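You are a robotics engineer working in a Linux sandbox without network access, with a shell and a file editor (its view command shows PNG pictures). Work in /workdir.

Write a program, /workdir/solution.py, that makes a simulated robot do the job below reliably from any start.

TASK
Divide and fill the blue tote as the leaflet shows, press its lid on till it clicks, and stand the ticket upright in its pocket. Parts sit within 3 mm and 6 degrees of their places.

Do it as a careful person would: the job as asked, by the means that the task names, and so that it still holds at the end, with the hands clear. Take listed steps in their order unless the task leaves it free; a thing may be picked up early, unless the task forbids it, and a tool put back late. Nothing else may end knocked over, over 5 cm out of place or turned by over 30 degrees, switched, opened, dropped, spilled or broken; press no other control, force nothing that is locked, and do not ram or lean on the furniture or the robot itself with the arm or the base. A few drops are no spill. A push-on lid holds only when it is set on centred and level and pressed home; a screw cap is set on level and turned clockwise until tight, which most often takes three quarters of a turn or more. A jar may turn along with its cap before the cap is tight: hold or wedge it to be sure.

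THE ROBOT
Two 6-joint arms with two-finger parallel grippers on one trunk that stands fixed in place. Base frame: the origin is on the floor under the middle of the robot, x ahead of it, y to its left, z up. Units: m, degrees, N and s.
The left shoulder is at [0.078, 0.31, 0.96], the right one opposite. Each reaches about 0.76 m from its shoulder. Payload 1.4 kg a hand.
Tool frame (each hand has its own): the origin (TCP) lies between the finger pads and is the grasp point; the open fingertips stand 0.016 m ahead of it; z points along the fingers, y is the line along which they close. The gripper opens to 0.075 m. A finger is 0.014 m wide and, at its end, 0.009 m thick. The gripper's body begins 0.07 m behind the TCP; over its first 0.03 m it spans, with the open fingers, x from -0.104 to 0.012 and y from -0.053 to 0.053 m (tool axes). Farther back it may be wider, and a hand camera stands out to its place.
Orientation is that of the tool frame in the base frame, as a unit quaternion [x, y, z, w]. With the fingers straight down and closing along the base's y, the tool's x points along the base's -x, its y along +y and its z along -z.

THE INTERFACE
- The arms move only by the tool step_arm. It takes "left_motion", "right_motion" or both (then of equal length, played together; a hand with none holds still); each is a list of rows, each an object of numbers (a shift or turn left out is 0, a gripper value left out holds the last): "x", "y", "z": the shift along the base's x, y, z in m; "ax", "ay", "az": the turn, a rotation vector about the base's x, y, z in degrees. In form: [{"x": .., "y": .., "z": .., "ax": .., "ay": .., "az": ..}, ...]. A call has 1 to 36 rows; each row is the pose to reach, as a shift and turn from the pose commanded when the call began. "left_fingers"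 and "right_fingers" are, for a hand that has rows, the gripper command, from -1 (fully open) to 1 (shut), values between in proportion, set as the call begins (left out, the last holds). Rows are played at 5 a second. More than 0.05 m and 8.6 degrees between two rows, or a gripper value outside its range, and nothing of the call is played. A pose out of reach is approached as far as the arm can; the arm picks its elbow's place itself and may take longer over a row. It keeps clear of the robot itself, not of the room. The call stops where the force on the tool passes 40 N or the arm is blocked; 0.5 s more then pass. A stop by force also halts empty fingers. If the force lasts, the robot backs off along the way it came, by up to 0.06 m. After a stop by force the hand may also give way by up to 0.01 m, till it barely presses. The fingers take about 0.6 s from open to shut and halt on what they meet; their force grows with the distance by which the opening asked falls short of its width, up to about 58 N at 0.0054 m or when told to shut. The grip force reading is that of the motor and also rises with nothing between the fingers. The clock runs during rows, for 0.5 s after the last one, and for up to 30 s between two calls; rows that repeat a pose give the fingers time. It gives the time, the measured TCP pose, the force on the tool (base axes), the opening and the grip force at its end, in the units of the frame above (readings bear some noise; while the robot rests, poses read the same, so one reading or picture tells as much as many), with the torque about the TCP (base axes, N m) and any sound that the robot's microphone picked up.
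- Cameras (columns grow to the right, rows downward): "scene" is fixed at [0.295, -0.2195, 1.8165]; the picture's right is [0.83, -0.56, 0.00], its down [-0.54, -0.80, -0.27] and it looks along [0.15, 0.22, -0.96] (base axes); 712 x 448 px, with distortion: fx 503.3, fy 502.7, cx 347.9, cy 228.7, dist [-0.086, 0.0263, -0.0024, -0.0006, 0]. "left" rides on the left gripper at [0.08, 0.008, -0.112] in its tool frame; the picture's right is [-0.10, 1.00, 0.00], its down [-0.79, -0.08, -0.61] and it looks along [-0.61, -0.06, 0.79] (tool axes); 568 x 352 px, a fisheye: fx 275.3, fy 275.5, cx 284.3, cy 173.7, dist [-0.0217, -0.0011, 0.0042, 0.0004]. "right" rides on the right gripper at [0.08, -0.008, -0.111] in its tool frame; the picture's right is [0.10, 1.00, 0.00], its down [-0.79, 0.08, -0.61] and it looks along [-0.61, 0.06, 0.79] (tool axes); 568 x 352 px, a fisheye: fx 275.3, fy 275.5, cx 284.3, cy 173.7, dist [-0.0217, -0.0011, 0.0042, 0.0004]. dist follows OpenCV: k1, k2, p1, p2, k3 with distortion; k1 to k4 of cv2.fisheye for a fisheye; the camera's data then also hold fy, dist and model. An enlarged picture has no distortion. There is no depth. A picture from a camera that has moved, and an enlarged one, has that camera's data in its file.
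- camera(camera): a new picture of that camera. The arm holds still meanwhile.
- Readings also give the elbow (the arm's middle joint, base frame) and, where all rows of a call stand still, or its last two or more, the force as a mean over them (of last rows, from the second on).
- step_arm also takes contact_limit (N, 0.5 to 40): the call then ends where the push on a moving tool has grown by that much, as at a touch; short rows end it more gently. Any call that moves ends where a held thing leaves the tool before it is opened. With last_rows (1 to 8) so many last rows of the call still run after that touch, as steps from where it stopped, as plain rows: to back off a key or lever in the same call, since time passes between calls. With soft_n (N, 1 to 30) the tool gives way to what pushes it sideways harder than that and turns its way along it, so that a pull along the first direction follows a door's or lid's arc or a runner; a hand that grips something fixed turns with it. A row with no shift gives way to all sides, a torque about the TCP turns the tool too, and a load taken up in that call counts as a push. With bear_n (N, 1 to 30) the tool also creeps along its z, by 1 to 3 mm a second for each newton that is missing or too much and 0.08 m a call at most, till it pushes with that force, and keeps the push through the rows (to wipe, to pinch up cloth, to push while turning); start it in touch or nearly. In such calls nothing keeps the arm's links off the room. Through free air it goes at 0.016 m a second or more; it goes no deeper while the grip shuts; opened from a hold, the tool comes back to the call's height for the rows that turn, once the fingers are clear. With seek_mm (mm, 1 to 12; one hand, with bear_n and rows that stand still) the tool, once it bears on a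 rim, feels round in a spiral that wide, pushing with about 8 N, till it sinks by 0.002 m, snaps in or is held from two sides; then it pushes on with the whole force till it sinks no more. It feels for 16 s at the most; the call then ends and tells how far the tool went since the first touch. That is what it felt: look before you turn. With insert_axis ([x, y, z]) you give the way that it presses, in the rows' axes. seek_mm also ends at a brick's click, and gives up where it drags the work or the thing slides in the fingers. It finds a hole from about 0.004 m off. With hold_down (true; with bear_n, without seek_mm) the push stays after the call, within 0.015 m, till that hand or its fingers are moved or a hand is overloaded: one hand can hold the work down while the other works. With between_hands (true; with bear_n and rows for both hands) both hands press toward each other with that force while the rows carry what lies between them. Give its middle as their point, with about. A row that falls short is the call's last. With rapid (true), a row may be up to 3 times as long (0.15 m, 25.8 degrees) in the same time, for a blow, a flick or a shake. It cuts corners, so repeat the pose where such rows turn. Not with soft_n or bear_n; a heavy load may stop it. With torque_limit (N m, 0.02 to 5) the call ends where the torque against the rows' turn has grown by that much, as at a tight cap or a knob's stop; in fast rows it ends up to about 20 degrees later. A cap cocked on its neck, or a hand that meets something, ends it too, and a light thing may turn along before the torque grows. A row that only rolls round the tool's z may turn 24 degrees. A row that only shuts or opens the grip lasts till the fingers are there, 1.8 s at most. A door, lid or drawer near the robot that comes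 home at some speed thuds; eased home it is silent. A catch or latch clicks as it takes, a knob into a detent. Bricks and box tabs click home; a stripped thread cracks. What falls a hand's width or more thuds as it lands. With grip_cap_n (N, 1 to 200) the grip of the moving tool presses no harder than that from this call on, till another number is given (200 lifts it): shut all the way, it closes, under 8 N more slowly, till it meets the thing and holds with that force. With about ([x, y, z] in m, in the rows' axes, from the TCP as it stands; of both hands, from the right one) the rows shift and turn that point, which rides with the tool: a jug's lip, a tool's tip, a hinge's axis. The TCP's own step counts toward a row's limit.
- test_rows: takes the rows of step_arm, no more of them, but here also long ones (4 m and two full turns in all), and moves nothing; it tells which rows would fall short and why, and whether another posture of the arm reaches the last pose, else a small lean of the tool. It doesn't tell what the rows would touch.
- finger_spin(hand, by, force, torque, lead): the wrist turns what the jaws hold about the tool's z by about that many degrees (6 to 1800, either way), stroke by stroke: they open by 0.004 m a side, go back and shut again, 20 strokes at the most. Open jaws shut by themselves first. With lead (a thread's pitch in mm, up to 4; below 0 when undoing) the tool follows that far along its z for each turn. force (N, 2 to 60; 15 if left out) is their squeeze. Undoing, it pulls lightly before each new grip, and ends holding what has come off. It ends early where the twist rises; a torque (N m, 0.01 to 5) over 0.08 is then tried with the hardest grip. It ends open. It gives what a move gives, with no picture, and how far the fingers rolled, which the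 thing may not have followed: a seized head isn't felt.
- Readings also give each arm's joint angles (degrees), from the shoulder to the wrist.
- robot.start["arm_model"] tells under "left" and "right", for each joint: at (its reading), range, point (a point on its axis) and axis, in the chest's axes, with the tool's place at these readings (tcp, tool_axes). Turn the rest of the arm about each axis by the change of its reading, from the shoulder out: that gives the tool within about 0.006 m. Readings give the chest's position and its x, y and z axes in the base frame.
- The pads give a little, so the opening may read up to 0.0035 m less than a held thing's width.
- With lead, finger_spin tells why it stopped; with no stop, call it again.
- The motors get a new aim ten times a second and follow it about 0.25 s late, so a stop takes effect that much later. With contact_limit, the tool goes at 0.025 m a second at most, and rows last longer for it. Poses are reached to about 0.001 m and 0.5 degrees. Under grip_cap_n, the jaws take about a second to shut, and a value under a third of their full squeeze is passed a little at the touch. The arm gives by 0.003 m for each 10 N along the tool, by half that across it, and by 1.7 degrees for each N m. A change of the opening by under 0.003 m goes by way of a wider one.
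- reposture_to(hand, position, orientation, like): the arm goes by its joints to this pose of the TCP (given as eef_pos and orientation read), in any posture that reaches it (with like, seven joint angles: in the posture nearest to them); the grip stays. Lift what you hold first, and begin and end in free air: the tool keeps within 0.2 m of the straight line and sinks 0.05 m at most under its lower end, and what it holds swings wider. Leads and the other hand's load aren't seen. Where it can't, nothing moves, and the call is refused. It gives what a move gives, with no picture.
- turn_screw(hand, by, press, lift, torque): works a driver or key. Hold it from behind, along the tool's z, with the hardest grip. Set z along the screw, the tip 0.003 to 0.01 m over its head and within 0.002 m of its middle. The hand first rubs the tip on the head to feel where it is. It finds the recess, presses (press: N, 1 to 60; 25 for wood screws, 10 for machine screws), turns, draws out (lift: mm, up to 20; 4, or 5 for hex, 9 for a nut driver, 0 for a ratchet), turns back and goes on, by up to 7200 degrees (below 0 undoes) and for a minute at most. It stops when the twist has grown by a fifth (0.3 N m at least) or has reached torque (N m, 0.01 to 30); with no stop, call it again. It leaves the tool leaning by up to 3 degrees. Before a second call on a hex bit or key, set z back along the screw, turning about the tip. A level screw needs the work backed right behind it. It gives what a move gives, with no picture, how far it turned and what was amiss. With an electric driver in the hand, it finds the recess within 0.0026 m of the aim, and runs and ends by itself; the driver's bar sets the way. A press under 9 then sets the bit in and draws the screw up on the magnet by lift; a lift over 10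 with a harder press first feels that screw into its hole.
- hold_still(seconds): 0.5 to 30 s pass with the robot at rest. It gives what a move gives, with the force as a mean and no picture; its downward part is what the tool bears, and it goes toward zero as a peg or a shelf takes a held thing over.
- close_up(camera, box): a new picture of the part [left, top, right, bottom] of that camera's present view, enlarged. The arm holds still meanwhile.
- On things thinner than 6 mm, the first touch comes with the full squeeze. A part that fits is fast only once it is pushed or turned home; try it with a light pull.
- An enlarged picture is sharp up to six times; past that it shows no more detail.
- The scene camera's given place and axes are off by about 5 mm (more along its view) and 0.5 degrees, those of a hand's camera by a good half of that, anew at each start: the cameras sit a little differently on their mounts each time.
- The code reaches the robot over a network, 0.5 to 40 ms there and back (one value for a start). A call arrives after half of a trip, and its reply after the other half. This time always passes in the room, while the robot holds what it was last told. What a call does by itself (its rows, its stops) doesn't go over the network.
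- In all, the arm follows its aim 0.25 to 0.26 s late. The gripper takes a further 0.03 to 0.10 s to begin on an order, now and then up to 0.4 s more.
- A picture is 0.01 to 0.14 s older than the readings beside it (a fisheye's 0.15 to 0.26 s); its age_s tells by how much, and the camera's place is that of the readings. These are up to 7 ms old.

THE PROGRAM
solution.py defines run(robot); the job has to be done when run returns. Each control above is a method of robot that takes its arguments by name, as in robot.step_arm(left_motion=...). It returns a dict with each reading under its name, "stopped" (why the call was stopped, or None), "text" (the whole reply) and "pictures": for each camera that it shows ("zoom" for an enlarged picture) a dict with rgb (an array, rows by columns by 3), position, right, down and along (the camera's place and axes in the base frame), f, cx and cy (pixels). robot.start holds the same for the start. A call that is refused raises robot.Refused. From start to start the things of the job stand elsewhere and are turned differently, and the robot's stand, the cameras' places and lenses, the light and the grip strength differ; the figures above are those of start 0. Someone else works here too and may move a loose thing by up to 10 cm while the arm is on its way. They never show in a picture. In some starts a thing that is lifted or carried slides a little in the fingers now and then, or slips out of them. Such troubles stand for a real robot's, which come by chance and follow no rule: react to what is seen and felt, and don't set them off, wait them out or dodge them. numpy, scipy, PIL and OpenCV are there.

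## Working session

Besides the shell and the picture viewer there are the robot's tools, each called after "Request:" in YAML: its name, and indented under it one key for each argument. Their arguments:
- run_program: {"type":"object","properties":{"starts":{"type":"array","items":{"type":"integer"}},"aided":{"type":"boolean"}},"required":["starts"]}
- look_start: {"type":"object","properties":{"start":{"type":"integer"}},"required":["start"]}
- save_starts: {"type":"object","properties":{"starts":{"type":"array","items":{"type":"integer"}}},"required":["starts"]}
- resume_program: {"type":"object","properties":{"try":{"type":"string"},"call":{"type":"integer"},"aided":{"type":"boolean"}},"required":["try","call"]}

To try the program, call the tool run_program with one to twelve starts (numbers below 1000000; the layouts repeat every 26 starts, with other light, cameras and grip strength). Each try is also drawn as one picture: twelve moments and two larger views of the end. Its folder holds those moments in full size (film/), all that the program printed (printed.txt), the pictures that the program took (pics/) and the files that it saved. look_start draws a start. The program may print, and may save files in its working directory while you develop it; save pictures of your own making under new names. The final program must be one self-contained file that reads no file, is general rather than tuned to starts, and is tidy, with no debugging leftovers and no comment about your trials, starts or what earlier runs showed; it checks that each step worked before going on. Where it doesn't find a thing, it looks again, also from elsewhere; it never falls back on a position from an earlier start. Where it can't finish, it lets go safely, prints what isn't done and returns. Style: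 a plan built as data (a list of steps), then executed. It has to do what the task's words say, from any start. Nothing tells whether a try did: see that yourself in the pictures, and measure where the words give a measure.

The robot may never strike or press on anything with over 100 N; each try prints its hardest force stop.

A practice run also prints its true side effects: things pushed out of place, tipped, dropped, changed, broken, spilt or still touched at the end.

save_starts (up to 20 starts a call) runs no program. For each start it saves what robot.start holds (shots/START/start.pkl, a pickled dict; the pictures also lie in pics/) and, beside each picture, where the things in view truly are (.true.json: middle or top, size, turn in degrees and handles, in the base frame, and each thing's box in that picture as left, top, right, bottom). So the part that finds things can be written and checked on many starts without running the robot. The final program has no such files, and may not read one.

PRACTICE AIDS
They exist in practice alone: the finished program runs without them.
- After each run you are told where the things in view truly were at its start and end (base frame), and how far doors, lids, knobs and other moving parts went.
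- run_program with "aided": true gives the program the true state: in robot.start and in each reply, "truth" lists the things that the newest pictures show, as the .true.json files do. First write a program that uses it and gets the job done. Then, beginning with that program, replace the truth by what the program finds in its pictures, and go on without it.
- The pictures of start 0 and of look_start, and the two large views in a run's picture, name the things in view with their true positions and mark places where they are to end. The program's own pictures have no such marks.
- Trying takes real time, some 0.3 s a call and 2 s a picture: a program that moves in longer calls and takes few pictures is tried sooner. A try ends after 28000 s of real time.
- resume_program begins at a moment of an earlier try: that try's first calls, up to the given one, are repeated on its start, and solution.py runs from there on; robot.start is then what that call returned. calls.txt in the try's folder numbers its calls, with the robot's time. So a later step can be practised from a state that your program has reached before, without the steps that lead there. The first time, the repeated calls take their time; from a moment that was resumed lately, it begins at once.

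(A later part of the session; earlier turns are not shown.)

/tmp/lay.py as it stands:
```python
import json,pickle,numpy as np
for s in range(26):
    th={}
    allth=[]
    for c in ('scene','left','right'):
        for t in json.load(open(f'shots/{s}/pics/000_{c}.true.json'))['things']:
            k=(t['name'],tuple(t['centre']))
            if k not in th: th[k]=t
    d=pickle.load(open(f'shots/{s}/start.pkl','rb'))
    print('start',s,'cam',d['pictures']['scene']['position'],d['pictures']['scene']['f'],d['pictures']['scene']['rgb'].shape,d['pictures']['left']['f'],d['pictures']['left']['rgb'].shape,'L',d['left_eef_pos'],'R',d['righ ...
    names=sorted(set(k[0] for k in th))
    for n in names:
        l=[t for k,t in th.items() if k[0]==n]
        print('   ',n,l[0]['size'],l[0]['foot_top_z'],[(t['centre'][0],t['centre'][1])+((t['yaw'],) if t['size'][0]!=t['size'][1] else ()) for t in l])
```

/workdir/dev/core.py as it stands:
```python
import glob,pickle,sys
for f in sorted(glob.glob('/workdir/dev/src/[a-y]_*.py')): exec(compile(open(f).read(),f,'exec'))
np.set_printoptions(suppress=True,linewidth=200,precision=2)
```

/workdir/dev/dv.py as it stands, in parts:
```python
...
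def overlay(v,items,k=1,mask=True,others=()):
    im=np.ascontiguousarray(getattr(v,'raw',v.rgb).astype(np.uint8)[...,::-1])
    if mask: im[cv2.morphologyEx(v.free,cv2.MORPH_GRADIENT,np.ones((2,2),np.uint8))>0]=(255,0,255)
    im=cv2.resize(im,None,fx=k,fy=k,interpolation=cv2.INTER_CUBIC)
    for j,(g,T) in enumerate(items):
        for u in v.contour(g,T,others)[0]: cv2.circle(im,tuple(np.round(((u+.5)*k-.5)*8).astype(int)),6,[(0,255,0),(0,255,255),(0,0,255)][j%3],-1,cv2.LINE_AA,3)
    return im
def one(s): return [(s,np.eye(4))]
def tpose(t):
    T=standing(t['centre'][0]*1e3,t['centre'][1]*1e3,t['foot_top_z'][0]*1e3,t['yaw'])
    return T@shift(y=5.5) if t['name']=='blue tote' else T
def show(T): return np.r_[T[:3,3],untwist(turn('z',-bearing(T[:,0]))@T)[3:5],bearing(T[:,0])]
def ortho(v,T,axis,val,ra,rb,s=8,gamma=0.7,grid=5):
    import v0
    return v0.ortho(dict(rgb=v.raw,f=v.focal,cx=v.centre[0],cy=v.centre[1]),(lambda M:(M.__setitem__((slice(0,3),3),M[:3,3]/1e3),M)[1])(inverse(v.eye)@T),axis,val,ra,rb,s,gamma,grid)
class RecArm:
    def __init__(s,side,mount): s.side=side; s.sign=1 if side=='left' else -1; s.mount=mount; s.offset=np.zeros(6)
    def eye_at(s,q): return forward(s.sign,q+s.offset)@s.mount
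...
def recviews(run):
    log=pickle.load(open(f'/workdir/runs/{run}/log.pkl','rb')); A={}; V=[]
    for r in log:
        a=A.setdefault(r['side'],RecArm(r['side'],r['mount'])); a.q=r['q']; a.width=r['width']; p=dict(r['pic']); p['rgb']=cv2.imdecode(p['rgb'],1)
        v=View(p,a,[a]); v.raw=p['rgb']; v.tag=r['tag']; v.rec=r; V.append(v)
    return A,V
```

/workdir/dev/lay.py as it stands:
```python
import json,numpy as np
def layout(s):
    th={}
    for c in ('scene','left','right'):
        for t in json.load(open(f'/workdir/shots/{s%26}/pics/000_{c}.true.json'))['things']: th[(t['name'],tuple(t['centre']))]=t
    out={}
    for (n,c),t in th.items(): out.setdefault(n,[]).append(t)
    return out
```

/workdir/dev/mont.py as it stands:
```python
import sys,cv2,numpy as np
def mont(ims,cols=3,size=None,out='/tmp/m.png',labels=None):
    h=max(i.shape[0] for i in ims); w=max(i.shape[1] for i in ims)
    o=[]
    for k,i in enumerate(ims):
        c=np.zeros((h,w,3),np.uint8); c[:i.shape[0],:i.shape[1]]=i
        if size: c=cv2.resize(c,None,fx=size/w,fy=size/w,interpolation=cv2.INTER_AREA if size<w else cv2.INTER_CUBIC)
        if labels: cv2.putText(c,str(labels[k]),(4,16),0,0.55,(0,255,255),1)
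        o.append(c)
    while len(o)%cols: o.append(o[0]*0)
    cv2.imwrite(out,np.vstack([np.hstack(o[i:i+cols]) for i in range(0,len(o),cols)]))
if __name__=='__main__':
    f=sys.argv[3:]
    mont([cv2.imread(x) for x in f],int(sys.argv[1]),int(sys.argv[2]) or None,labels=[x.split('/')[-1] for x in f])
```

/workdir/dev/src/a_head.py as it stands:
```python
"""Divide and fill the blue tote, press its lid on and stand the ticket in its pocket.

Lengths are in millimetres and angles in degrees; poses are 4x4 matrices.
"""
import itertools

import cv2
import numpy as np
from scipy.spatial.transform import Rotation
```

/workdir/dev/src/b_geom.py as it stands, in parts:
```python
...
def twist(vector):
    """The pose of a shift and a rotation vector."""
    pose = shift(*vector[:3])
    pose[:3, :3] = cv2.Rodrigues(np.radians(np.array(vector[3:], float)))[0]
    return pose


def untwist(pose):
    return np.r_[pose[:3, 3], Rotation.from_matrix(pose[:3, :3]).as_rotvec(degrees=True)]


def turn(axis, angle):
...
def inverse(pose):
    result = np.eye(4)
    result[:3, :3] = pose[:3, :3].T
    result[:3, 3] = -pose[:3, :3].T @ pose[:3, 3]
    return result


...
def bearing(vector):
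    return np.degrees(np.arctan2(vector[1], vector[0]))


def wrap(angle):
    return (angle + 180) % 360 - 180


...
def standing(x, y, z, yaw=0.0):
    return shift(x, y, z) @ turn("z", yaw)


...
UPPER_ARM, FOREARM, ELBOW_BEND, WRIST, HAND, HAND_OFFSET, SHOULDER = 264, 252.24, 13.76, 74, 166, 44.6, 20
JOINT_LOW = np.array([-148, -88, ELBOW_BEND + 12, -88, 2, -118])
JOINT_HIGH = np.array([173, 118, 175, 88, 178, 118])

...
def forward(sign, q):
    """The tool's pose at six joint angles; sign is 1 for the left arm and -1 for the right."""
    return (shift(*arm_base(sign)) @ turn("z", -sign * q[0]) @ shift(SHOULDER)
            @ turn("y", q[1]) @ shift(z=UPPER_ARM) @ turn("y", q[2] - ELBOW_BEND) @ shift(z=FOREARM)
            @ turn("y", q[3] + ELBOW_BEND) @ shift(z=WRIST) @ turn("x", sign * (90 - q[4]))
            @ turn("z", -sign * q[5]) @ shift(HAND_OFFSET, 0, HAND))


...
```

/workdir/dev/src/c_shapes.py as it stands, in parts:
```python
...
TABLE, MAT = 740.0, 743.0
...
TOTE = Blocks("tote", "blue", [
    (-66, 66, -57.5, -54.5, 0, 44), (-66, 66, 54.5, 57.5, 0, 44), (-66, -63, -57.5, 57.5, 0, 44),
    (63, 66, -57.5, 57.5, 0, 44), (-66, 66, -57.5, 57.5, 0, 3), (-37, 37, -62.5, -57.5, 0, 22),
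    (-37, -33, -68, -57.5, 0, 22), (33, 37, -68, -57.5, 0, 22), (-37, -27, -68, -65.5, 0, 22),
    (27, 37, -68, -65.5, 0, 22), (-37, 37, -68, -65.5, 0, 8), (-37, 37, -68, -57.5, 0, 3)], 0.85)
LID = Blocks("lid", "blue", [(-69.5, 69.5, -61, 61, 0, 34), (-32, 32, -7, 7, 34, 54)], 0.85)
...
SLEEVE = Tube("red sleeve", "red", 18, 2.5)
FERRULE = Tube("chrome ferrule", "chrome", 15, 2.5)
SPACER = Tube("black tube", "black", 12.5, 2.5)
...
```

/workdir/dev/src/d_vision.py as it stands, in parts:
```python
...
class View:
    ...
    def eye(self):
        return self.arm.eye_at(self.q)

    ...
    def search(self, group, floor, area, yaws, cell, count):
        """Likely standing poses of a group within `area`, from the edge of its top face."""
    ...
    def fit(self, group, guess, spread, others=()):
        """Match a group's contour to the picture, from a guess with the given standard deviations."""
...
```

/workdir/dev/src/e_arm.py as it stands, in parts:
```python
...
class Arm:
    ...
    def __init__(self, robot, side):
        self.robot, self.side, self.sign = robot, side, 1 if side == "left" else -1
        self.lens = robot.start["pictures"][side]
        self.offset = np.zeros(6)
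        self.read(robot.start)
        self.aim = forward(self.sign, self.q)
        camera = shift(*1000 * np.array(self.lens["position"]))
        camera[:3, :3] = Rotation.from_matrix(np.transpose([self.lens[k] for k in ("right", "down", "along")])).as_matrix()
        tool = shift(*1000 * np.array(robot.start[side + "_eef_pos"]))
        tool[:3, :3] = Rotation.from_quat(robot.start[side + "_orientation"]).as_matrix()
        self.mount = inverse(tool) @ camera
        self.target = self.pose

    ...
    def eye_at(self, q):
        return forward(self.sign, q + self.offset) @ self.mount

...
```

```bash
cd /workdir/dev; cat > src/f_world.py <<'E'
# ---------------------------------------------------------------- what stands where

class Thing:
    """A thing that stands by itself, or is fixed to a base: the rack, the tote or an arm."""

    def __init__(self, shape, pose, base=None):
        self.shape, self.name = shape, shape.name
        self.put(pose, base)

    def put(self, pose, base=None):
        self.base, self.local = base, pose if base is None else inverse(base.pose) @ pose

    @property
    def pose(self):
        return self.local if self.base is None else self.base.pose @ self.local

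    @property
    def position(self):
        return self.pose[:3, 3]


def alone(shape):
    return [(shape, np.eye(4))]


def levelled(pose, floor):
    return standing(*pose[:2, 3], floor, bearing(pose[:, 0]))


def apart(first, second):
    return np.hypot(*(first - second)[:2, 3])


def calibrate(sightings):
    """Set the arms' joint offsets and camera mounts so that the sightings agree and stand level.

    A sighting is a view, the match found in it, the thing seen and the height it stands on.
    """
    arms = list({view.arm: 0 for view, _, _, _ in sightings})
    floors = {thing: floor for _, _, thing, floor in sightings}
    starts = {thing: levelled(thing.pose, floor) for thing, floor in floors.items()}
    play = np.array([0.25, 0.12, 0.12, 0.12, 0.15, 0.15])
    seen = []
    for view, match, thing, _ in sightings:
        relative = inverse(view.eye) @ match.pose
        sway = np.transpose([untwist(inverse(match.pose) @ view.arm.eye_at(view.q + step) @ relative) for step in np.diag(play)])
        noise = 4 * np.linalg.inv(match.information) + sway @ sway.T + np.diag([0.3, 0.3, 0.3, 0.1, 0.1, 0.1])**2
        seen.append((view, relative, thing, np.linalg.inv(np.linalg.cholesky(noise))))
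    spread = np.r_[np.tile([1.5] * 6 + [2.0] * 3 + [0.3] * 3, len(arms)),
                   np.ravel([[50, 50, 1.5, 0.8, 0.8, 20] if thing.shape is TOTE else [50, 50, 0.3, 0.1, 0.1, 20] for thing in starts])]

    def residuals(scaled):
        values = (scaled * spread).reshape(-1, 6)
        for arm, offset, mount in zip(arms, values[0::2], values[1::2]):
            arm.offset, arm.mount = offset, arm.nominal_mount @ twist(mount)
        poses = {thing: start @ twist(value) for (thing, start), value in zip(starts.items(), values[2 * len(arms):])}
        errors = [weight @ untwist(inverse(poses[thing]) @ view.eye @ relative) for view, relative, thing, weight in seen]
        for thing, pose in poses.items():
            thing.put(pose)
        return np.concatenate([error / (1 + error @ error / 25)**0.25 for error in errors] + [scaled])

    return residuals(least_squares(residuals, np.zeros(len(spread)), max_nfev=15).x)


E
sed -i 's/^from scipy.spatial.transform/from scipy.optimize import least_squares\nfrom scipy.spatial.transform/' src/a_head.py
sed -i 's/self.mount = inverse(tool) @ camera/self.mount = self.nominal_mount = inverse(tool) @ camera/' src/e_arm.py
sed -i "s/s.mount=mount; s.offset/s.mount=s.nominal_mount=mount; s.offset/" dv.py
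cat > t11.py <<'E'
from dv import *; import time
AREA=np.array([[180,-520],[860,580.]])
for s in map(int,sys.argv[1:]):
    A,V=recviews('013_start%d'%s); L=layout(s); t0=time.time()
    S=[v for v in V if v.tag=='survey']
    for shape,floor,nm in((TOTE,MAT,'blue tote'),(LID,TABLE,'tote lid')):
        tt=tpose(L[nm][0]); res=[]
        for i,v in enumerate(S):
            for sc,T in v.search(one(shape),floor,AREA,np.arange(0,180,5),2.5,2):
                if sc<0.25: continue
                for f in((0,180) if shape is TOTE else(0,)):
                    m=v.fit(one(shape),T@turn('z',f),(5,5,10,2.5,2.5,3))
                    res.append((m.score*m.points/(m.points+100),i,sc,m.score,m.points,apart(m.pose,tt),wrap(bearing(m.pose[:,0])-bearing(tt[:,0]))))
        print(s,nm,' | '.join('%.2f v%d s%.2f f%.2f n%d d%.0f a%.0f'%r for r in sorted(res)[::-1][:4]))
        print('      best false',['%.2f v%d s%.2f f%.2f n%d d%.0f a%.0f'%r for r in sorted(res)[::-1] if r[5]>40 or (abs(r[6])>10 and (shape is TOTE or abs(r[6])<170))][:2])
    print('t',time.time()-t0)
E
python3 t11.py 13 23 0 5 10 1; python3 - <<'E'
from dv import *
A,V=recviews('013_start1')
for v in V[-4:]: print(v.q,forward(1,v.q)[:3,3])
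E
```

```text
13 blue tote 0.80 v4 s0.67 f0.95 n557 d14 a1 | 0.79 v0 s0.69 f0.93 n578 d18 a1 | 0.70 v4 s0.67 f0.85 n466 d14 a-179 | 0.60 v1 s0.45 f0.76 n384 d247 a14
      best false ['0.70 v4 s0.67 f0.85 n466 d14 a-179', '0.60 v1 s0.45 f0.76 n384 d247 a14']
13 tote lid 0.75 v0 s0.83 f0.96 n345 d13 a1 | 0.73 v2 s0.81 f0.95 n345 d21 a0 | 0.68 v4 s0.71 f0.87 n345 d14 a1 | 0.64 v1 s0.55 f0.93 n223 d13 a1
      best false ['0.49 v0 s0.83 f0.63 n345 d261 a168', '0.48 v4 s0.82 f0.62 n345 d232 a168']
t 12.780959606170654
23 blue tote 0.83 v0 s0.66 f0.97 n574 d21 a-3 | 0.83 v0 s0.57 f0.97 n574 d21 a-3 | 0.80 v2 s0.67 f0.94 n574 d24 a-3 | 0.80 v2 s0.60 f0.94 n574 d24 a-2
      best false ['0.75 v0 s0.66 f0.92 n466 d21 a177', '0.68 v4 s0.62 f0.80 n578 d15 a-179']
23 tote lid 0.56 v6 s0.63 f0.76 n283 d12 a-179 | 0.53 v0 s0.80 f0.68 n351 d154 a176 | 0.53 v2 s0.82 f0.68 n351 d144 a176 | 0.47 v3 s0.60 f0.61 n345 d42 a-91
      best false ['0.53 v0 s0.80 f0.68 n351 d154 a176', '0.53 v2 s0.82 f0.68 n351 d144 a176']
t 8.181727409362793
0 blue tote 0.81 v2 s0.63 f0.96 n532 d16 a-1 | 0.79 v6 s0.63 f0.91 n656 d12 a2 | 0.74 v6 s0.63 f0.87 n578 d12 a-178 | 0.70 v4 s0.54 f0.85 n459 d4 a3
      best false ['0.74 v6 s0.63 f0.87 n578 d12 a-178', '0.64 v4 s0.54 f0.79 n445 d4 a-177']
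0 tote lid 0.69 v2 s0.76 f0.89 n345 d16 a180 | 0.67 v6 s0.66 f0.86 n345 d10 a-177 | 0.48 v2 s0.73 f0.63 n319 d214 a107 | 0.46 v6 s0.73 f0.59 n345 d193 a110
      best false ['0.48 v2 s0.73 f0.63 n319 d214 a107', '0.46 v6 s0.73 f0.59 n345 d193 a110']
t 7.242758750915527
5 blue tote 0.84 v2 s0.67 f0.97 n667 d25 a3 | 0.79 v0 s0.60 f0.92 n636 d16 a3 | 0.73 v4 s0.59 f0.84 n646 d12 a1 | 0.70 v0 s0.60 f0.86 n435 d16 a-177
      best false ['0.70 v0 s0.60 f0.86 n435 d16 a-177', '0.69 v2 s0.67 f0.84 n466 d25 a-178']
5 tote lid 0.72 v2 s0.73 f0.93 n351 d25 a-178 | 0.55 v3 s0.45 f0.97 n127 d38 a-87 | 0.51 v2 s0.82 f0.66 n345 d130 a-165 | 0.48 v0 s0.71 f0.63 n313 d135 a-165
      best false ['0.55 v3 s0.45 f0.97 n127 d38 a-87', '0.51 v2 s0.82 f0.66 n345 d130 a-165']
t 7.779877185821533
10 blue tote 0.79 v4 s0.45 f0.93 n564 d16 a-3 | 0.76 v4 s0.51 f0.89 n574 d20 a-2 | 0.68 v4 s0.51 f0.81 n498 d20 a178 | 0.57 v6 s0.45 f0.71 n432 d27 a-93
      best false ['0.68 v4 s0.51 f0.81 n498 d20 a178', '0.57 v6 s0.45 f0.71 n432 d27 a-93']
10 tote lid 0.64 v6 s0.55 f0.82 n345 d23 a-2 | 0.41 v4 s0.60 f0.54 n300 d131 a9 | 0.39 v0 s0.60 f0.52 n305 d208 a10 | 0.39 v6 s0.62 f0.51 n345 d52 a87
      best false ['0.41 v4 s0.60 f0.54 n300 d131 a9', '0.39 v0 s0.60 f0.52 n305 d208 a10']
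t 7.305231809616089
1 blue tote 0.73 v0 s0.72 f0.86 n564 d7 a1 | 0.71 v1 s0.53 f0.94 n302 d7 a1 | 0.66 v0 s0.72 f0.78 n560 d7 a-179 | 0.63 v1 s0.53 f0.78 n410 d7 a-179
      best false ['0.66 v0 s0.72 f0.78 n560 d7 a-179', '0.63 v1 s0.53 f0.78 n410 d7 a-179']
1 tote lid 0.61 v0 s0.84 f0.79 n345 d16 a1 | 0.58 v4 s0.86 f0.74 n345 d8 a0 | 0.54 v4 s0.47 f0.69 n345 d13 a-0 | 0.53 v2 s0.46 f0.90 n144 d15 a1
      best false ['0.50 v0 s0.90 f0.64 n376 d231 a79', '0.49 v2 s0.53 f0.81 n151 d227 a79']
t 7.294799327850342
[ 20.3  13.3 102.5  63.8  89.5  -0.8] [326.55 200.52 924.  ]
[ 32.1   2.2 116.9  56.2 103.6  70.4] [295.02 150.44 911.45]
[ 22.6 -37.3 142.1  46.6  93.2  20. ] [233.66 221.25 934.13]
[ 16.5   9.8  98.2  67.1  85.3 -45.7] [358.69 230.52 957.67]
```

```bash
cd /workdir/dev; sed -i 's/JOINT_LOW = np.array(\[-148, -88,/JOINT_LOW = np.array([-148, -15,/; s/JOINT_HIGH = np.array(\[173, 118, 175,/JOINT_HIGH = np.array([173, 118, 150,/' src/b_geom.py
cat > t12.py <<'E'
from dv import *; import time
AREA=np.array([[180,-520],[860,580.]])
out={}
for s in map(int,sys.argv[1:]):
    A,V=recviews('013_start%d'%s); L=layout(s); t0=time.time()
    tote=Thing(TOTE,tpose(L['blue tote'][0])); lid=Thing(LID,tpose(L['tote lid'][0])); S=[]
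    for v in V:
        for th,fl in((tote,MAT),(lid,TABLE)):
            m=v.fit(alone(th.shape),th.pose,(14,14,10,2.5,2.5,3),[(o.shape,o.pose) for o in(tote,lid) if o is not th])
            if m.score>0.75 and m.points>200: S.append((v,m,th,fl))
    t1=time.time(); r=calibrate(S)
    print(s,len(S),'rms %.2f'%np.sqrt((r[:6*len(S)]**2).mean()),'t %.1f %.1f'%(t1-t0,time.time()-t1),'tote',show(tote.pose)-show(tpose(L['blue tote'][0])),'lid',show(lid.pose)-show(tpose(L['tote lid'][0])))
    print('   ',' '.join('%s%s%s:%.2f/%.1f'%(v.arm.side[0],v.tag[0],th.name[0],m.score,np.linalg.norm(e)) for (v,m,th,_),e in zip(S,r.reshape(-1,6))))
    for a in A.values(): print('   ',a.offset,untwist(inverse(a.nominal_mount)@a.mount))
    out[s]={k:(a.offset,a.mount) for k,a in A.items()}
pickle.dump(out,open('/tmp/cal.pkl','wb'))
E
python3 t12.py 13 23 0 5 10 1
```

```text
13 15 rms 0.87 t 1.6 1.2 tote [-9.64  3.07  5.9   2.57  0.49  0.11] lid [-7.56  5.62 -0.21 -0.02  0.09 -0.2 ]
    lst:0.93/4.1 lsl:0.96/1.7 lsl:0.94/1.7 lsl:0.95/1.8 rst:0.95/1.7 rsl:0.87/2.0 rtt:0.80/1.2 rtt:0.83/0.9 rtt:0.78/2.4 rtl:0.80/2.6 rtt:0.94/1.9 ltt:0.97/2.4 ltt:0.90/2.4 ltt:0.78/2.0 ltt:0.95/1.2
    [-0.11  0.24  0.25  2.36  1.6  -1.01] [-0.46  3.52 -3.38 -0.25 -0.17 -0.05]
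    [-0.44  0.17  0.43  2.02 -0.98  0.42] [ 0.12 -0.27 -4.99  0.26  0.2   0.18]
23 18 rms 0.78 t 1.9 1.3 tote [-7.25 11.4   1.11 -0.24  0.08  1.28] lid [-2.12 17.46 -0.   -0.13  0.    1.76]
    lst:0.97/1.6 lst:0.97/1.3 lst:0.94/1.6 lsl:0.91/2.7 lst:0.95/1.6 lsl:0.88/2.2 rst:0.89/2.1 rst:0.99/2.2 rsl:0.77/2.0 rtt:0.87/1.9 rtt:0.88/0.7 rtt:0.81/2.5 ltt:0.96/1.7 ltt:0.91/1.6 ltl:0.87/0.8 ltt:0.83/2.6 ltl:0.78/2.0 ltt:0.91/2.1
    [-1.95  0.02  0.36  2.54  0.35  1.85] [-0.62 -0.13 -4.97 -0.17 -0.06 -0.11]
    [ 1.1   0.29 -0.71 -0.34  0.69  0.54] [-0.91 -0.86 -1.3  -0.19  0.03  0.11]
0 16 rms 0.56 t 1.5 0.9 tote [ 2.27 -9.53  1.49 -0.16 -0.17 -2.03] lid [  6.24 -15.76  -0.03  -0.06  -0.03  -1.36]
    lst:0.95/0.9 lst:0.96/1.6 lsl:0.87/1.6 rst:0.85/1.0 rst:0.91/1.9 rsl:0.87/1.3 rtt:0.87/1.5 rtt:0.84/1.0 rtt:0.76/1.1 rtl:0.78/1.4 rtt:0.99/1.0 ltt:0.97/1.5 ltt:0.89/1.5 ltt:0.84/1.8 ltl:0.80/0.9 ltt:0.96/1.6
    [ 1.26 -0.55  0.68 -2.6   0.49 -0.32] [ 4.09  1.26 -0.21 -0.21  0.09 -0.17]
    [-3.02  0.12  0.27  1.74 -2.23  1.79] [-1.63  2.83  2.1  -0.06  0.09  0.25]
5 16 rms 0.75 t 1.8 1.0 tote [-6.88  8.72  1.75 -0.55  0.04  0.88] lid [-0.57 12.35 -0.05 -0.05 -0.02  0.65]
    lst:0.92/0.9 lst:0.97/1.0 lst:0.97/1.5 lsl:0.93/2.4 lst:1.00/1.4 rst:0.84/1.8 rst:0.96/1.4 rsl:0.80/1.7 rtt:0.90/1.1 rtt:0.92/1.6 rtt:0.78/0.9 rtt:0.92/1.8 ltt:0.81/4.3 ltt:0.92/1.4 ltt:0.78/1.7 ltt:0.95/1.7
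    [-1.37  0.08  0.32  2.24  0.35 -2.94] [-2.41  0.2  -3.6   0.11 -0.56 -0.14]
    [-0.23  0.36  0.03 -0.38 -2.35 -0.27] [-0.51  1.18  1.45 -0.13  0.34  0.28]
10 8 rms 0.59 t 2.4 0.9 tote [ 1.96 -9.51  0.46 -0.38  0.14 -1.26] lid [ 12.96 -15.24  -0.02   0.02  -0.    -1.34]
    lst:0.80/0.5 rst:0.93/1.3 rst:0.96/1.7 rsl:0.81/1.7 rtt:0.92/1.5 rtt:0.96/1.2 rtt:0.93/1.9 ltl:0.78/1.2
    [ 1.31 -0.65 -1.02 -2.95 -0.2   1.49] [ 0.75 -0.39  0.04 -0.1   0.05 -0.08]
    [-1.52  0.38 -0.02  1.45  0.83 -2.45] [ 3.13  1.49 -0.65 -0.22  0.13 -0.22]
1 11 rms 0.61 t 2.2 0.8 tote [-6.97  1.7   1.32 -0.52  0.74  0.71] lid [-0.95 -1.12 -0.08 -0.    0.02  0.96]
    lst:0.86/1.0 lsl:0.79/3.4 lst:0.95/1.0 rst:0.90/1.4 rtt:0.84/0.6 rtt:0.75/0.9 rtt:0.87/1.8 ltt:0.83/1.2 ltt:0.92/0.9 ltt:0.95/1.3 ltt:0.99/0.8
    [-0.69  0.18  0.07  1.08 -0.41 -0.98] [-0.98  0.67 -2.79  0.32 -0.08  0.05]
    [ 0.46  0.59 -0.61  0.63  0.7  -0.36] [-0.71 -0.76 -2.44 -0.1  -0.1  -0.05]
```

```bash
cd /workdir/dev; cat > t13.py <<'E'
from dv import *
ims=[]
for s,i,shape,nm in((13,10,SLEEVE,'anodised grip sleeve'),(23,8,SLEEVE,'anodised grip sleeve'),(13,12,SPACER,'blacked spacer tube'),(23,10,SPACER,'blacked spacer tube'),(23,11,FERRULE,'grooved chrome ferrule'),(23,12,FERRULE,'grooved chrome ferrule')):
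    A,V=recviews('012_start%d'%s); v=V[i]; L=layout(s)
    c=[(sc,T) for sc,T in v.search(alone(shape),TABLE,np.array([[180,-520],[860,580.]]),[0],1.5,4)]
    ms=[v.fit(alone(shape),T,(5,5,10,3,3,.01)) for sc,T in c]
    m=max(ms,key=lambda m:m.score*m.points/np.linalg.norm((m.pose-v.eye)[:3,3])); print(shape.name,show(m.pose),m.score,m.points,[round(x[0],2) for x in c])
    ims+=[ortho(v,m.pose,2,60,(-22,22),(-22,22),9),cv2.resize(overlay(v,[(alone(shape),m.pose)]),(396,396),interpolation=cv2.INTER_AREA)]
mont(ims,4)
E
python3 t13.py
```

```text
red sleeve [ 261.47 -125.12  746.46    1.79   -1.62   -0.02] 0.537710463531578 151 [0.49, 0.34, 0.32, 0.31]
red sleeve [419.56  22.67 734.77  -0.33   1.67  -0.  ] 0.616087499364604 131 [0.42, 0.33, 0.25, 0.22]
black tube [221.69  95.43 734.96  -3.4   -0.79   0.02] 0.6585030748899591 166 [0.56, 0.38, 0.34, 0.33]
black tube [406.71 -34.61 737.97   0.57   0.19   0.  ] 0.711136802842571 116 [0.56, 0.44, 0.41, 0.4]
chrome ferrule [369.69  99.74 739.16   0.51   1.08   0.  ] 0.6047563578641868 131 [0.52, 0.44, 0.4, 0.4]
chrome ferrule [439.22 340.97 732.34  -0.14  -3.17   0.  ] 0.5091824689455116 158 [0.48, 0.42, 0.38, 0.37]
```

View /tmp/m.png

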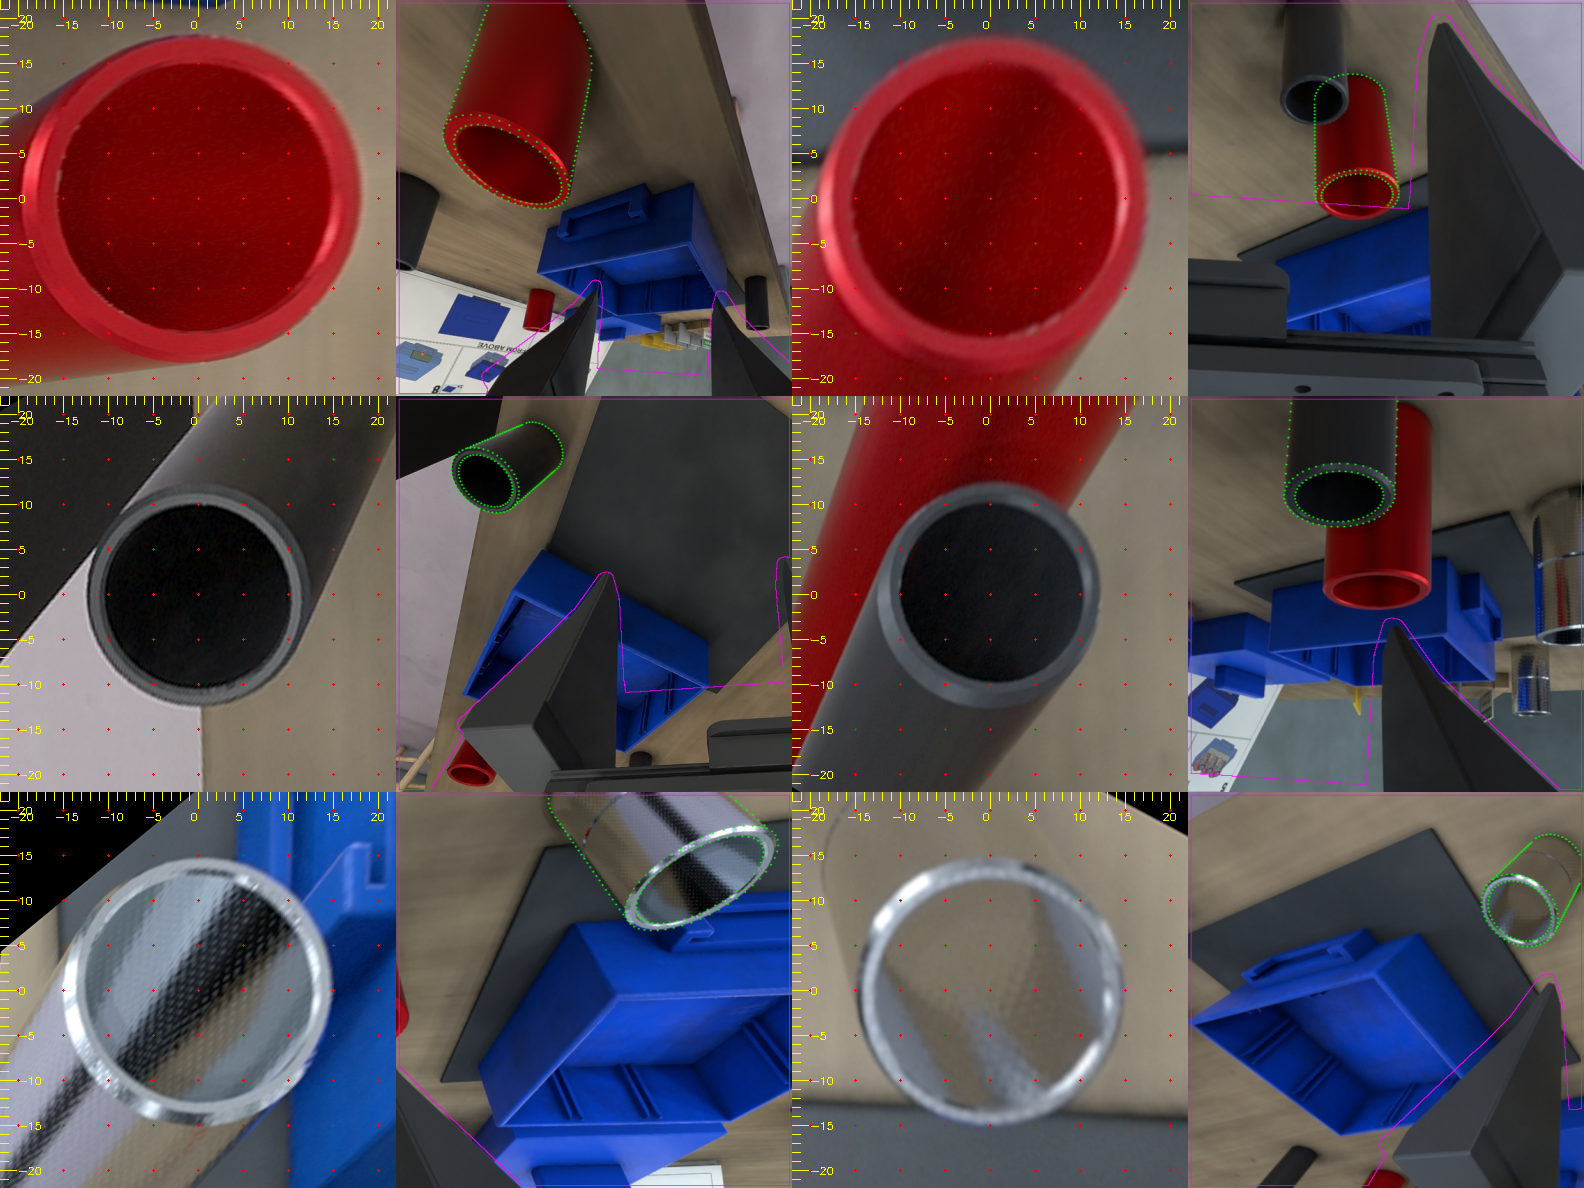

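```bash
cd /workdir; ls; ls dev dev/src; wc -l dev/src/*; cat dev/src/a_head.py dev/src/b_geom.py dev/src/c_shapes.py
```

```text
dev
pics
runs
shots
solution.py
start0
dev:
006_start18.pkl
006_start2.pkl
009_start14.pkl
core.py
dv.py
k0.py
lay.py
leaf.py
mont.py
plot.py
src
t1.py
t10.py
t11.py
t12.py
t13.py
t2.py
t3.py
t4.py
t5.py
t6.py
t7.py
t8.py
t9.py
toteviews.pkl
v0.py
x1.py
x2.py
x3.py
x4.py
x5.py
x6.py
x7.py
xbase.py

dev/src:
a_head.py
b_geom.py
c_shapes.py
d_vision.py
e_arm.py
f_world.py
   12 dev/src/a_head.py
   93 dev/src/b_geom.py
  125 dev/src/c_shapes.py
  192 dev/src/d_vision.py
  133 dev/src/e_arm.py
   64 dev/src/f_world.py
  619 total
"""Divide and fill the blue tote, press its lid on and stand the ticket in its pocket.

Lengths are in millimetres and angles in degrees; poses are 4x4 matrices.
"""
import itertools

import cv2
import numpy as np
from scipy.optimize import least_squares
from scipy.spatial.transform import Rotation


# ---------------------------------------------------------------- poses and kinematics

def shift(x=0.0, y=0.0, z=0.0):
    pose = np.eye(4)
    pose[:3, 3] = x, y, z
    return pose


def twist(vector):
    """The pose of a shift and a rotation vector."""
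    pose = shift(*vector[:3])
    pose[:3, :3] = cv2.Rodrigues(np.radians(np.array(vector[3:], float)))[0]
    return pose


def untwist(pose):
    return np.r_[pose[:3, 3], Rotation.from_matrix(pose[:3, :3]).as_rotvec(degrees=True)]


def turn(axis, angle):
    i, j = {"x": (1, 2), "y": (2, 0), "z": (0, 1)}[axis]
    pose = np.eye(4)
    pose[i, i] = pose[j, j] = np.cos(np.radians(angle))
    pose[j, i] = np.sin(np.radians(angle))
    pose[i, j] = -pose[j, i]
    return pose


def inverse(pose):
    result = np.eye(4)
    result[:3, :3] = pose[:3, :3].T
    result[:3, 3] = -pose[:3, :3].T @ pose[:3, 3]
    return result


def place(pose, points):
    return np.asarray(points, float) @ pose[:3, :3].T + pose[:3, 3]


def bearing(vector):
    return np.degrees(np.arctan2(vector[1], vector[0]))


def wrap(angle):
    return (angle + 180) % 360 - 180


def tilt_of(pose):
    return np.degrees(np.arccos(np.clip(pose[2, 2], -1, 1)))


def standing(x, y, z, yaw=0.0):
    return shift(x, y, z) @ turn("z", yaw)


def pointing(heading, tilt=0.0, lean=0.0):
    """Fingers down, the camera looking along `heading`; `tilt` raises the fingers that way."""
    return turn("z", heading) @ turn("y", -tilt) @ turn("x", lean) @ turn("y", 180)


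UPPER_ARM, FOREARM, ELBOW_BEND, WRIST, HAND, HAND_OFFSET, SHOULDER = 264, 252.24, 13.76, 74, 166, 44.6, 20
JOINT_LOW = np.array([-148, -15, ELBOW_BEND + 12, -88, 2, -118])
JOINT_HIGH = np.array([173, 118, 150, 88, 178, 118])


def arm_base(sign):
    return np.array([60.0, 300.0 * sign, 960.0])


def forward(sign, q):
    """The tool's pose at six joint angles; sign is 1 for the left arm and -1 for the right."""
    return (shift(*arm_base(sign)) @ turn("z", -sign * q[0]) @ shift(SHOULDER)
            @ turn("y", q[1]) @ shift(z=UPPER_ARM) @ turn("y", q[2] - ELBOW_BEND) @ shift(z=FOREARM)
            @ turn("y", q[3] + ELBOW_BEND) @ shift(z=WRIST) @ turn("x", sign * (90 - q[4]))
            @ turn("z", -sign * q[5]) @ shift(HAND_OFFSET, 0, HAND))


def backward(sign, pose):
    """The joint angles for a pose; the elbow is straight where the pose is too far away."""
    wrist = place(pose, [-HAND_OFFSET, 0, -HAND]) - arm_base(sign)
    swing = bearing(wrist)
    hand = turn("z", -swing) @ pose
    pitch = np.degrees(np.arctan2(hand[0, 2], hand[2, 2])) % 360
    yaw = -np.degrees(np.arcsin(np.clip(hand[1, 2], -1, 1)))
    roll = bearing((turn("x", -yaw) @ turn("y", -pitch) @ hand)[:, 0])
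    out = np.hypot(*wrist[:2]) - SHOULDER - WRIST * np.sin(np.radians(pitch))
    up = wrist[2] - WRIST * np.cos(np.radians(pitch))
    bend = np.arccos(np.clip((out**2 + up**2 - UPPER_ARM**2 - FOREARM**2) / (2 * UPPER_ARM * FOREARM), -1, 1))
    lift = np.degrees(np.arctan2(out, up) - np.arctan2(FOREARM * np.sin(bend), UPPER_ARM + FOREARM * np.cos(bend)))
    elbow = np.degrees(bend) + ELBOW_BEND
    return np.array([-sign * swing, lift, elbow, pitch - lift - elbow, 90 - sign * yaw, -sign * roll])


# ---------------------------------------------------------------- the things' shapes

TABLE, MAT = 740.0, 743.0


class Blocks:
    """A body of boxes (x0, x1, y0, y1, z0, z1) with rounded edges; the first box holds its top face."""

    def __init__(self, name, colour, boxes, bevel, corner=1.5):
        self.name, self.colour, self.bevel = name, colour, bevel
        boxes = np.array(boxes, float)
        self.low, self.high = boxes[:, 0::2], boxes[:, 1::2]
        self.height = self.high[0, 2]
        samples = []
        for low, high in zip(self.low, self.high):
            for axis, side1, side2 in itertools.product(range(3), (-1, 1), (-1, 1)):
                along, normal1, normal2 = np.roll(np.eye(3), -axis, 0) * [[1], [side1], [side2]]
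                middle = (low + high + (high - low) * (normal1 + normal2)) / 2
                half = (high - low)[axis] / 2 - corner
                for step in np.linspace(-half, half, max(0, int(half) + 1)):
                    point = middle + along * step
                    beside = point + 0.1 * np.array([normal1 + normal2, normal1 - normal2, normal2 - normal1])
                    if self.distance(beside).min() > 0:
                        samples.append([point, along, normal1, normal2])
        self.edges = np.array(samples).transpose(1, 0, 2)

    def distance(self, points):
        outside = np.maximum(self.low - points[:, None], points[:, None] - self.high)
        return (np.linalg.norm(np.maximum(outside, 0), axis=2) + np.minimum(outside.max(2), 0)).min(1)

    def hides(self, eye, points):
        ray = (eye - points)[:, None] + 1e-9
        near, far = (self.low - points[:, None]) / ray, (self.high - points[:, None]) / ray
        enter, leave = np.minimum(near, far).max(2), np.maximum(near, far).min(2)
        return ((leave > np.maximum(enter, 0)) & (enter < 1)).any(1)

    def outline(self, eye):
        """Points of the contour as seen from `eye`, with its direction and its outward direction."""
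        points, along, normal1, normal2 = self.edges
        sight = eye - points
        outward = np.cross(along, sight)
        outward *= (np.sign((outward * (normal1 + normal2)).sum(1)) / np.linalg.norm(outward, axis=1))[:, None]
        keep = ((sight * normal1).sum(1) > 0) != ((sight * normal2).sum(1) > 0)
        keep[keep] = ~self.hides(eye, (points + 0.2 * (normal1 + normal2))[keep])
        return (points + self.bevel * (outward - normal1 - normal2))[keep], along[keep], outward[keep]

    def top_edge(self):
        points, _, normal1, normal2 = self.edges
        keep = (points[:, 2] == self.height) & (normal1[:, 2] + normal2[:, 2] > 0) & (self.edges[1][:, 2] == 0)
        return points[keep][::5], (normal1 + normal2)[keep][::5] * [1, 1, 0]


class Tube:
    """An open tube that stands on its origin."""
    height = 60.0

    def __init__(self, name, colour, radius, wall):
        self.name, self.colour, self.radius, self.wall = name, colour, radius, wall
        angles = np.radians(np.arange(0, 360, 7.5))
        self.spokes = np.c_[np.cos(angles), np.sin(angles), 0 * angles]

    def distance(self, points):
        outside = np.c_[np.hypot(*points[:, :2].T) - self.radius, abs(points[:, 2] - 30) - 30]
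        return np.linalg.norm(np.maximum(outside, 0), axis=1) + np.minimum(outside.max(1), 0)

    def hides(self, eye, points):
        ray = eye - points
        ends = np.sort((np.array([[0.0], [self.height]]) - points[:, 2]) / (ray[:, 2] + 1e-9), axis=0).clip(0, 1)
        nearest = (-(points * ray)[:, :2].sum(1) / ((ray[:, :2] ** 2).sum(1) + 1e-9)).clip(*ends)
        return (ends[1] > ends[0]) & (np.hypot(*(points + ray * nearest[:, None])[:, :2].T) < self.radius)

    def outline(self, eye):
        top, outward = self.top_edge(1)
        near = self.spokes[self.spokes @ eye > self.radius * 1.2]
        points, outward = [top, near * self.radius], [outward, near]
        for side in (-1, 1):
            angle = np.radians(bearing(eye)) + side * np.arccos(min(1, self.radius / np.hypot(*eye[:2])))
            spoke = np.tile([np.cos(angle), np.sin(angle), 0], (24, 1))
            points.append(spoke * self.radius + np.outer(np.linspace(3, 57, 24), [0, 0, 1]))
            outward.append(spoke)
        points, outward = np.vstack(points), np.vstack(outward)
        along = np.cross([0, 0, 1], outward)
        along[-48:] = 0, 0, 1
        outward[points[:, 2] == 0, 2] = -1
        return points, along, outward

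    def top_edge(self, every=2):
        spokes = self.spokes[::every]
        points = np.vstack([spokes * self.radius, spokes * (self.radius - self.wall)])
        return points + [0, 0, self.height], np.vstack([spokes, -spokes])


def slotted(name, colour, half, slots, low, high):
    """A divider, 3 thick and 38 high, with two slots from `low` to `high`."""
    ends = [-half] + [slot + side for slot in slots for side in (-1.85, 1.85)] + [half]
    tabs = [(x0, x1, -1.5, 1.5, 0, 38) for x0, x1 in zip(ends[::2], ends[1::2])]
    spine = (-half, half, -1.5, 1.5) + ((high, 38) if high < 38 else (0, low))
    return Blocks(name, colour, tabs + [spine], 0.5, 2.5)


TOTE = Blocks("tote", "blue", [
    (-66, 66, -57.5, -54.5, 0, 44), (-66, 66, 54.5, 57.5, 0, 44), (-66, -63, -57.5, 57.5, 0, 44),
    (63, 66, -57.5, 57.5, 0, 44), (-66, 66, -57.5, 57.5, 0, 3), (-37, 37, -62.5, -57.5, 0, 22),
    (-37, -33, -68, -57.5, 0, 22), (33, 37, -68, -57.5, 0, 22), (-37, -27, -68, -65.5, 0, 22),
    (27, 37, -68, -65.5, 0, 22), (-37, 37, -68, -65.5, 0, 8), (-37, 37, -68, -57.5, 0, 3)], 0.85)
LID = Blocks("lid", "blue", [(-69.5, 69.5, -61, 61, 0, 34), (-32, 32, -7, 7, 34, 54)], 0.85)
LONG = slotted("long divider", "grey", 62.5, (-21.5, 21.5), 19, 38)
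SHORT = slotted("short divider", "yellow", 54, (-24, 13), 0, 19)
TICKET = Blocks("ticket", "paper", [(-32, 32, -0.5, 0.5, 0, 44)], 0.1)
RACK = Blocks("rack", "any", [(-40, 40, -91, 91, -6, 12)], 1.0)
SLEEVE = Tube("red sleeve", "red", 18, 2.5)
FERRULE = Tube("chrome ferrule", "chrome", 15, 2.5)
SPACER = Tube("black tube", "black", 12.5, 2.5)


def hand_pieces(width):
    """The corners of the hand's convex pieces, in the tool frame."""
    sections = [(16, -6, 2), (-10, -35, 6.5), (-25, -55, 12), (-56, -104, 25)]
    pieces = []
    for side, pair in itertools.product((-1, 1), zip(sections, sections[1:])):
        pieces.append([(x, side * (width / 2 + y), z) for z, back, thick in pair for x in (6, back) for y in (0, thick)])
    pieces.append(list(itertools.product((12, -104), (-53, 53), (-56, -100))))
    return np.array(pieces, float)
```

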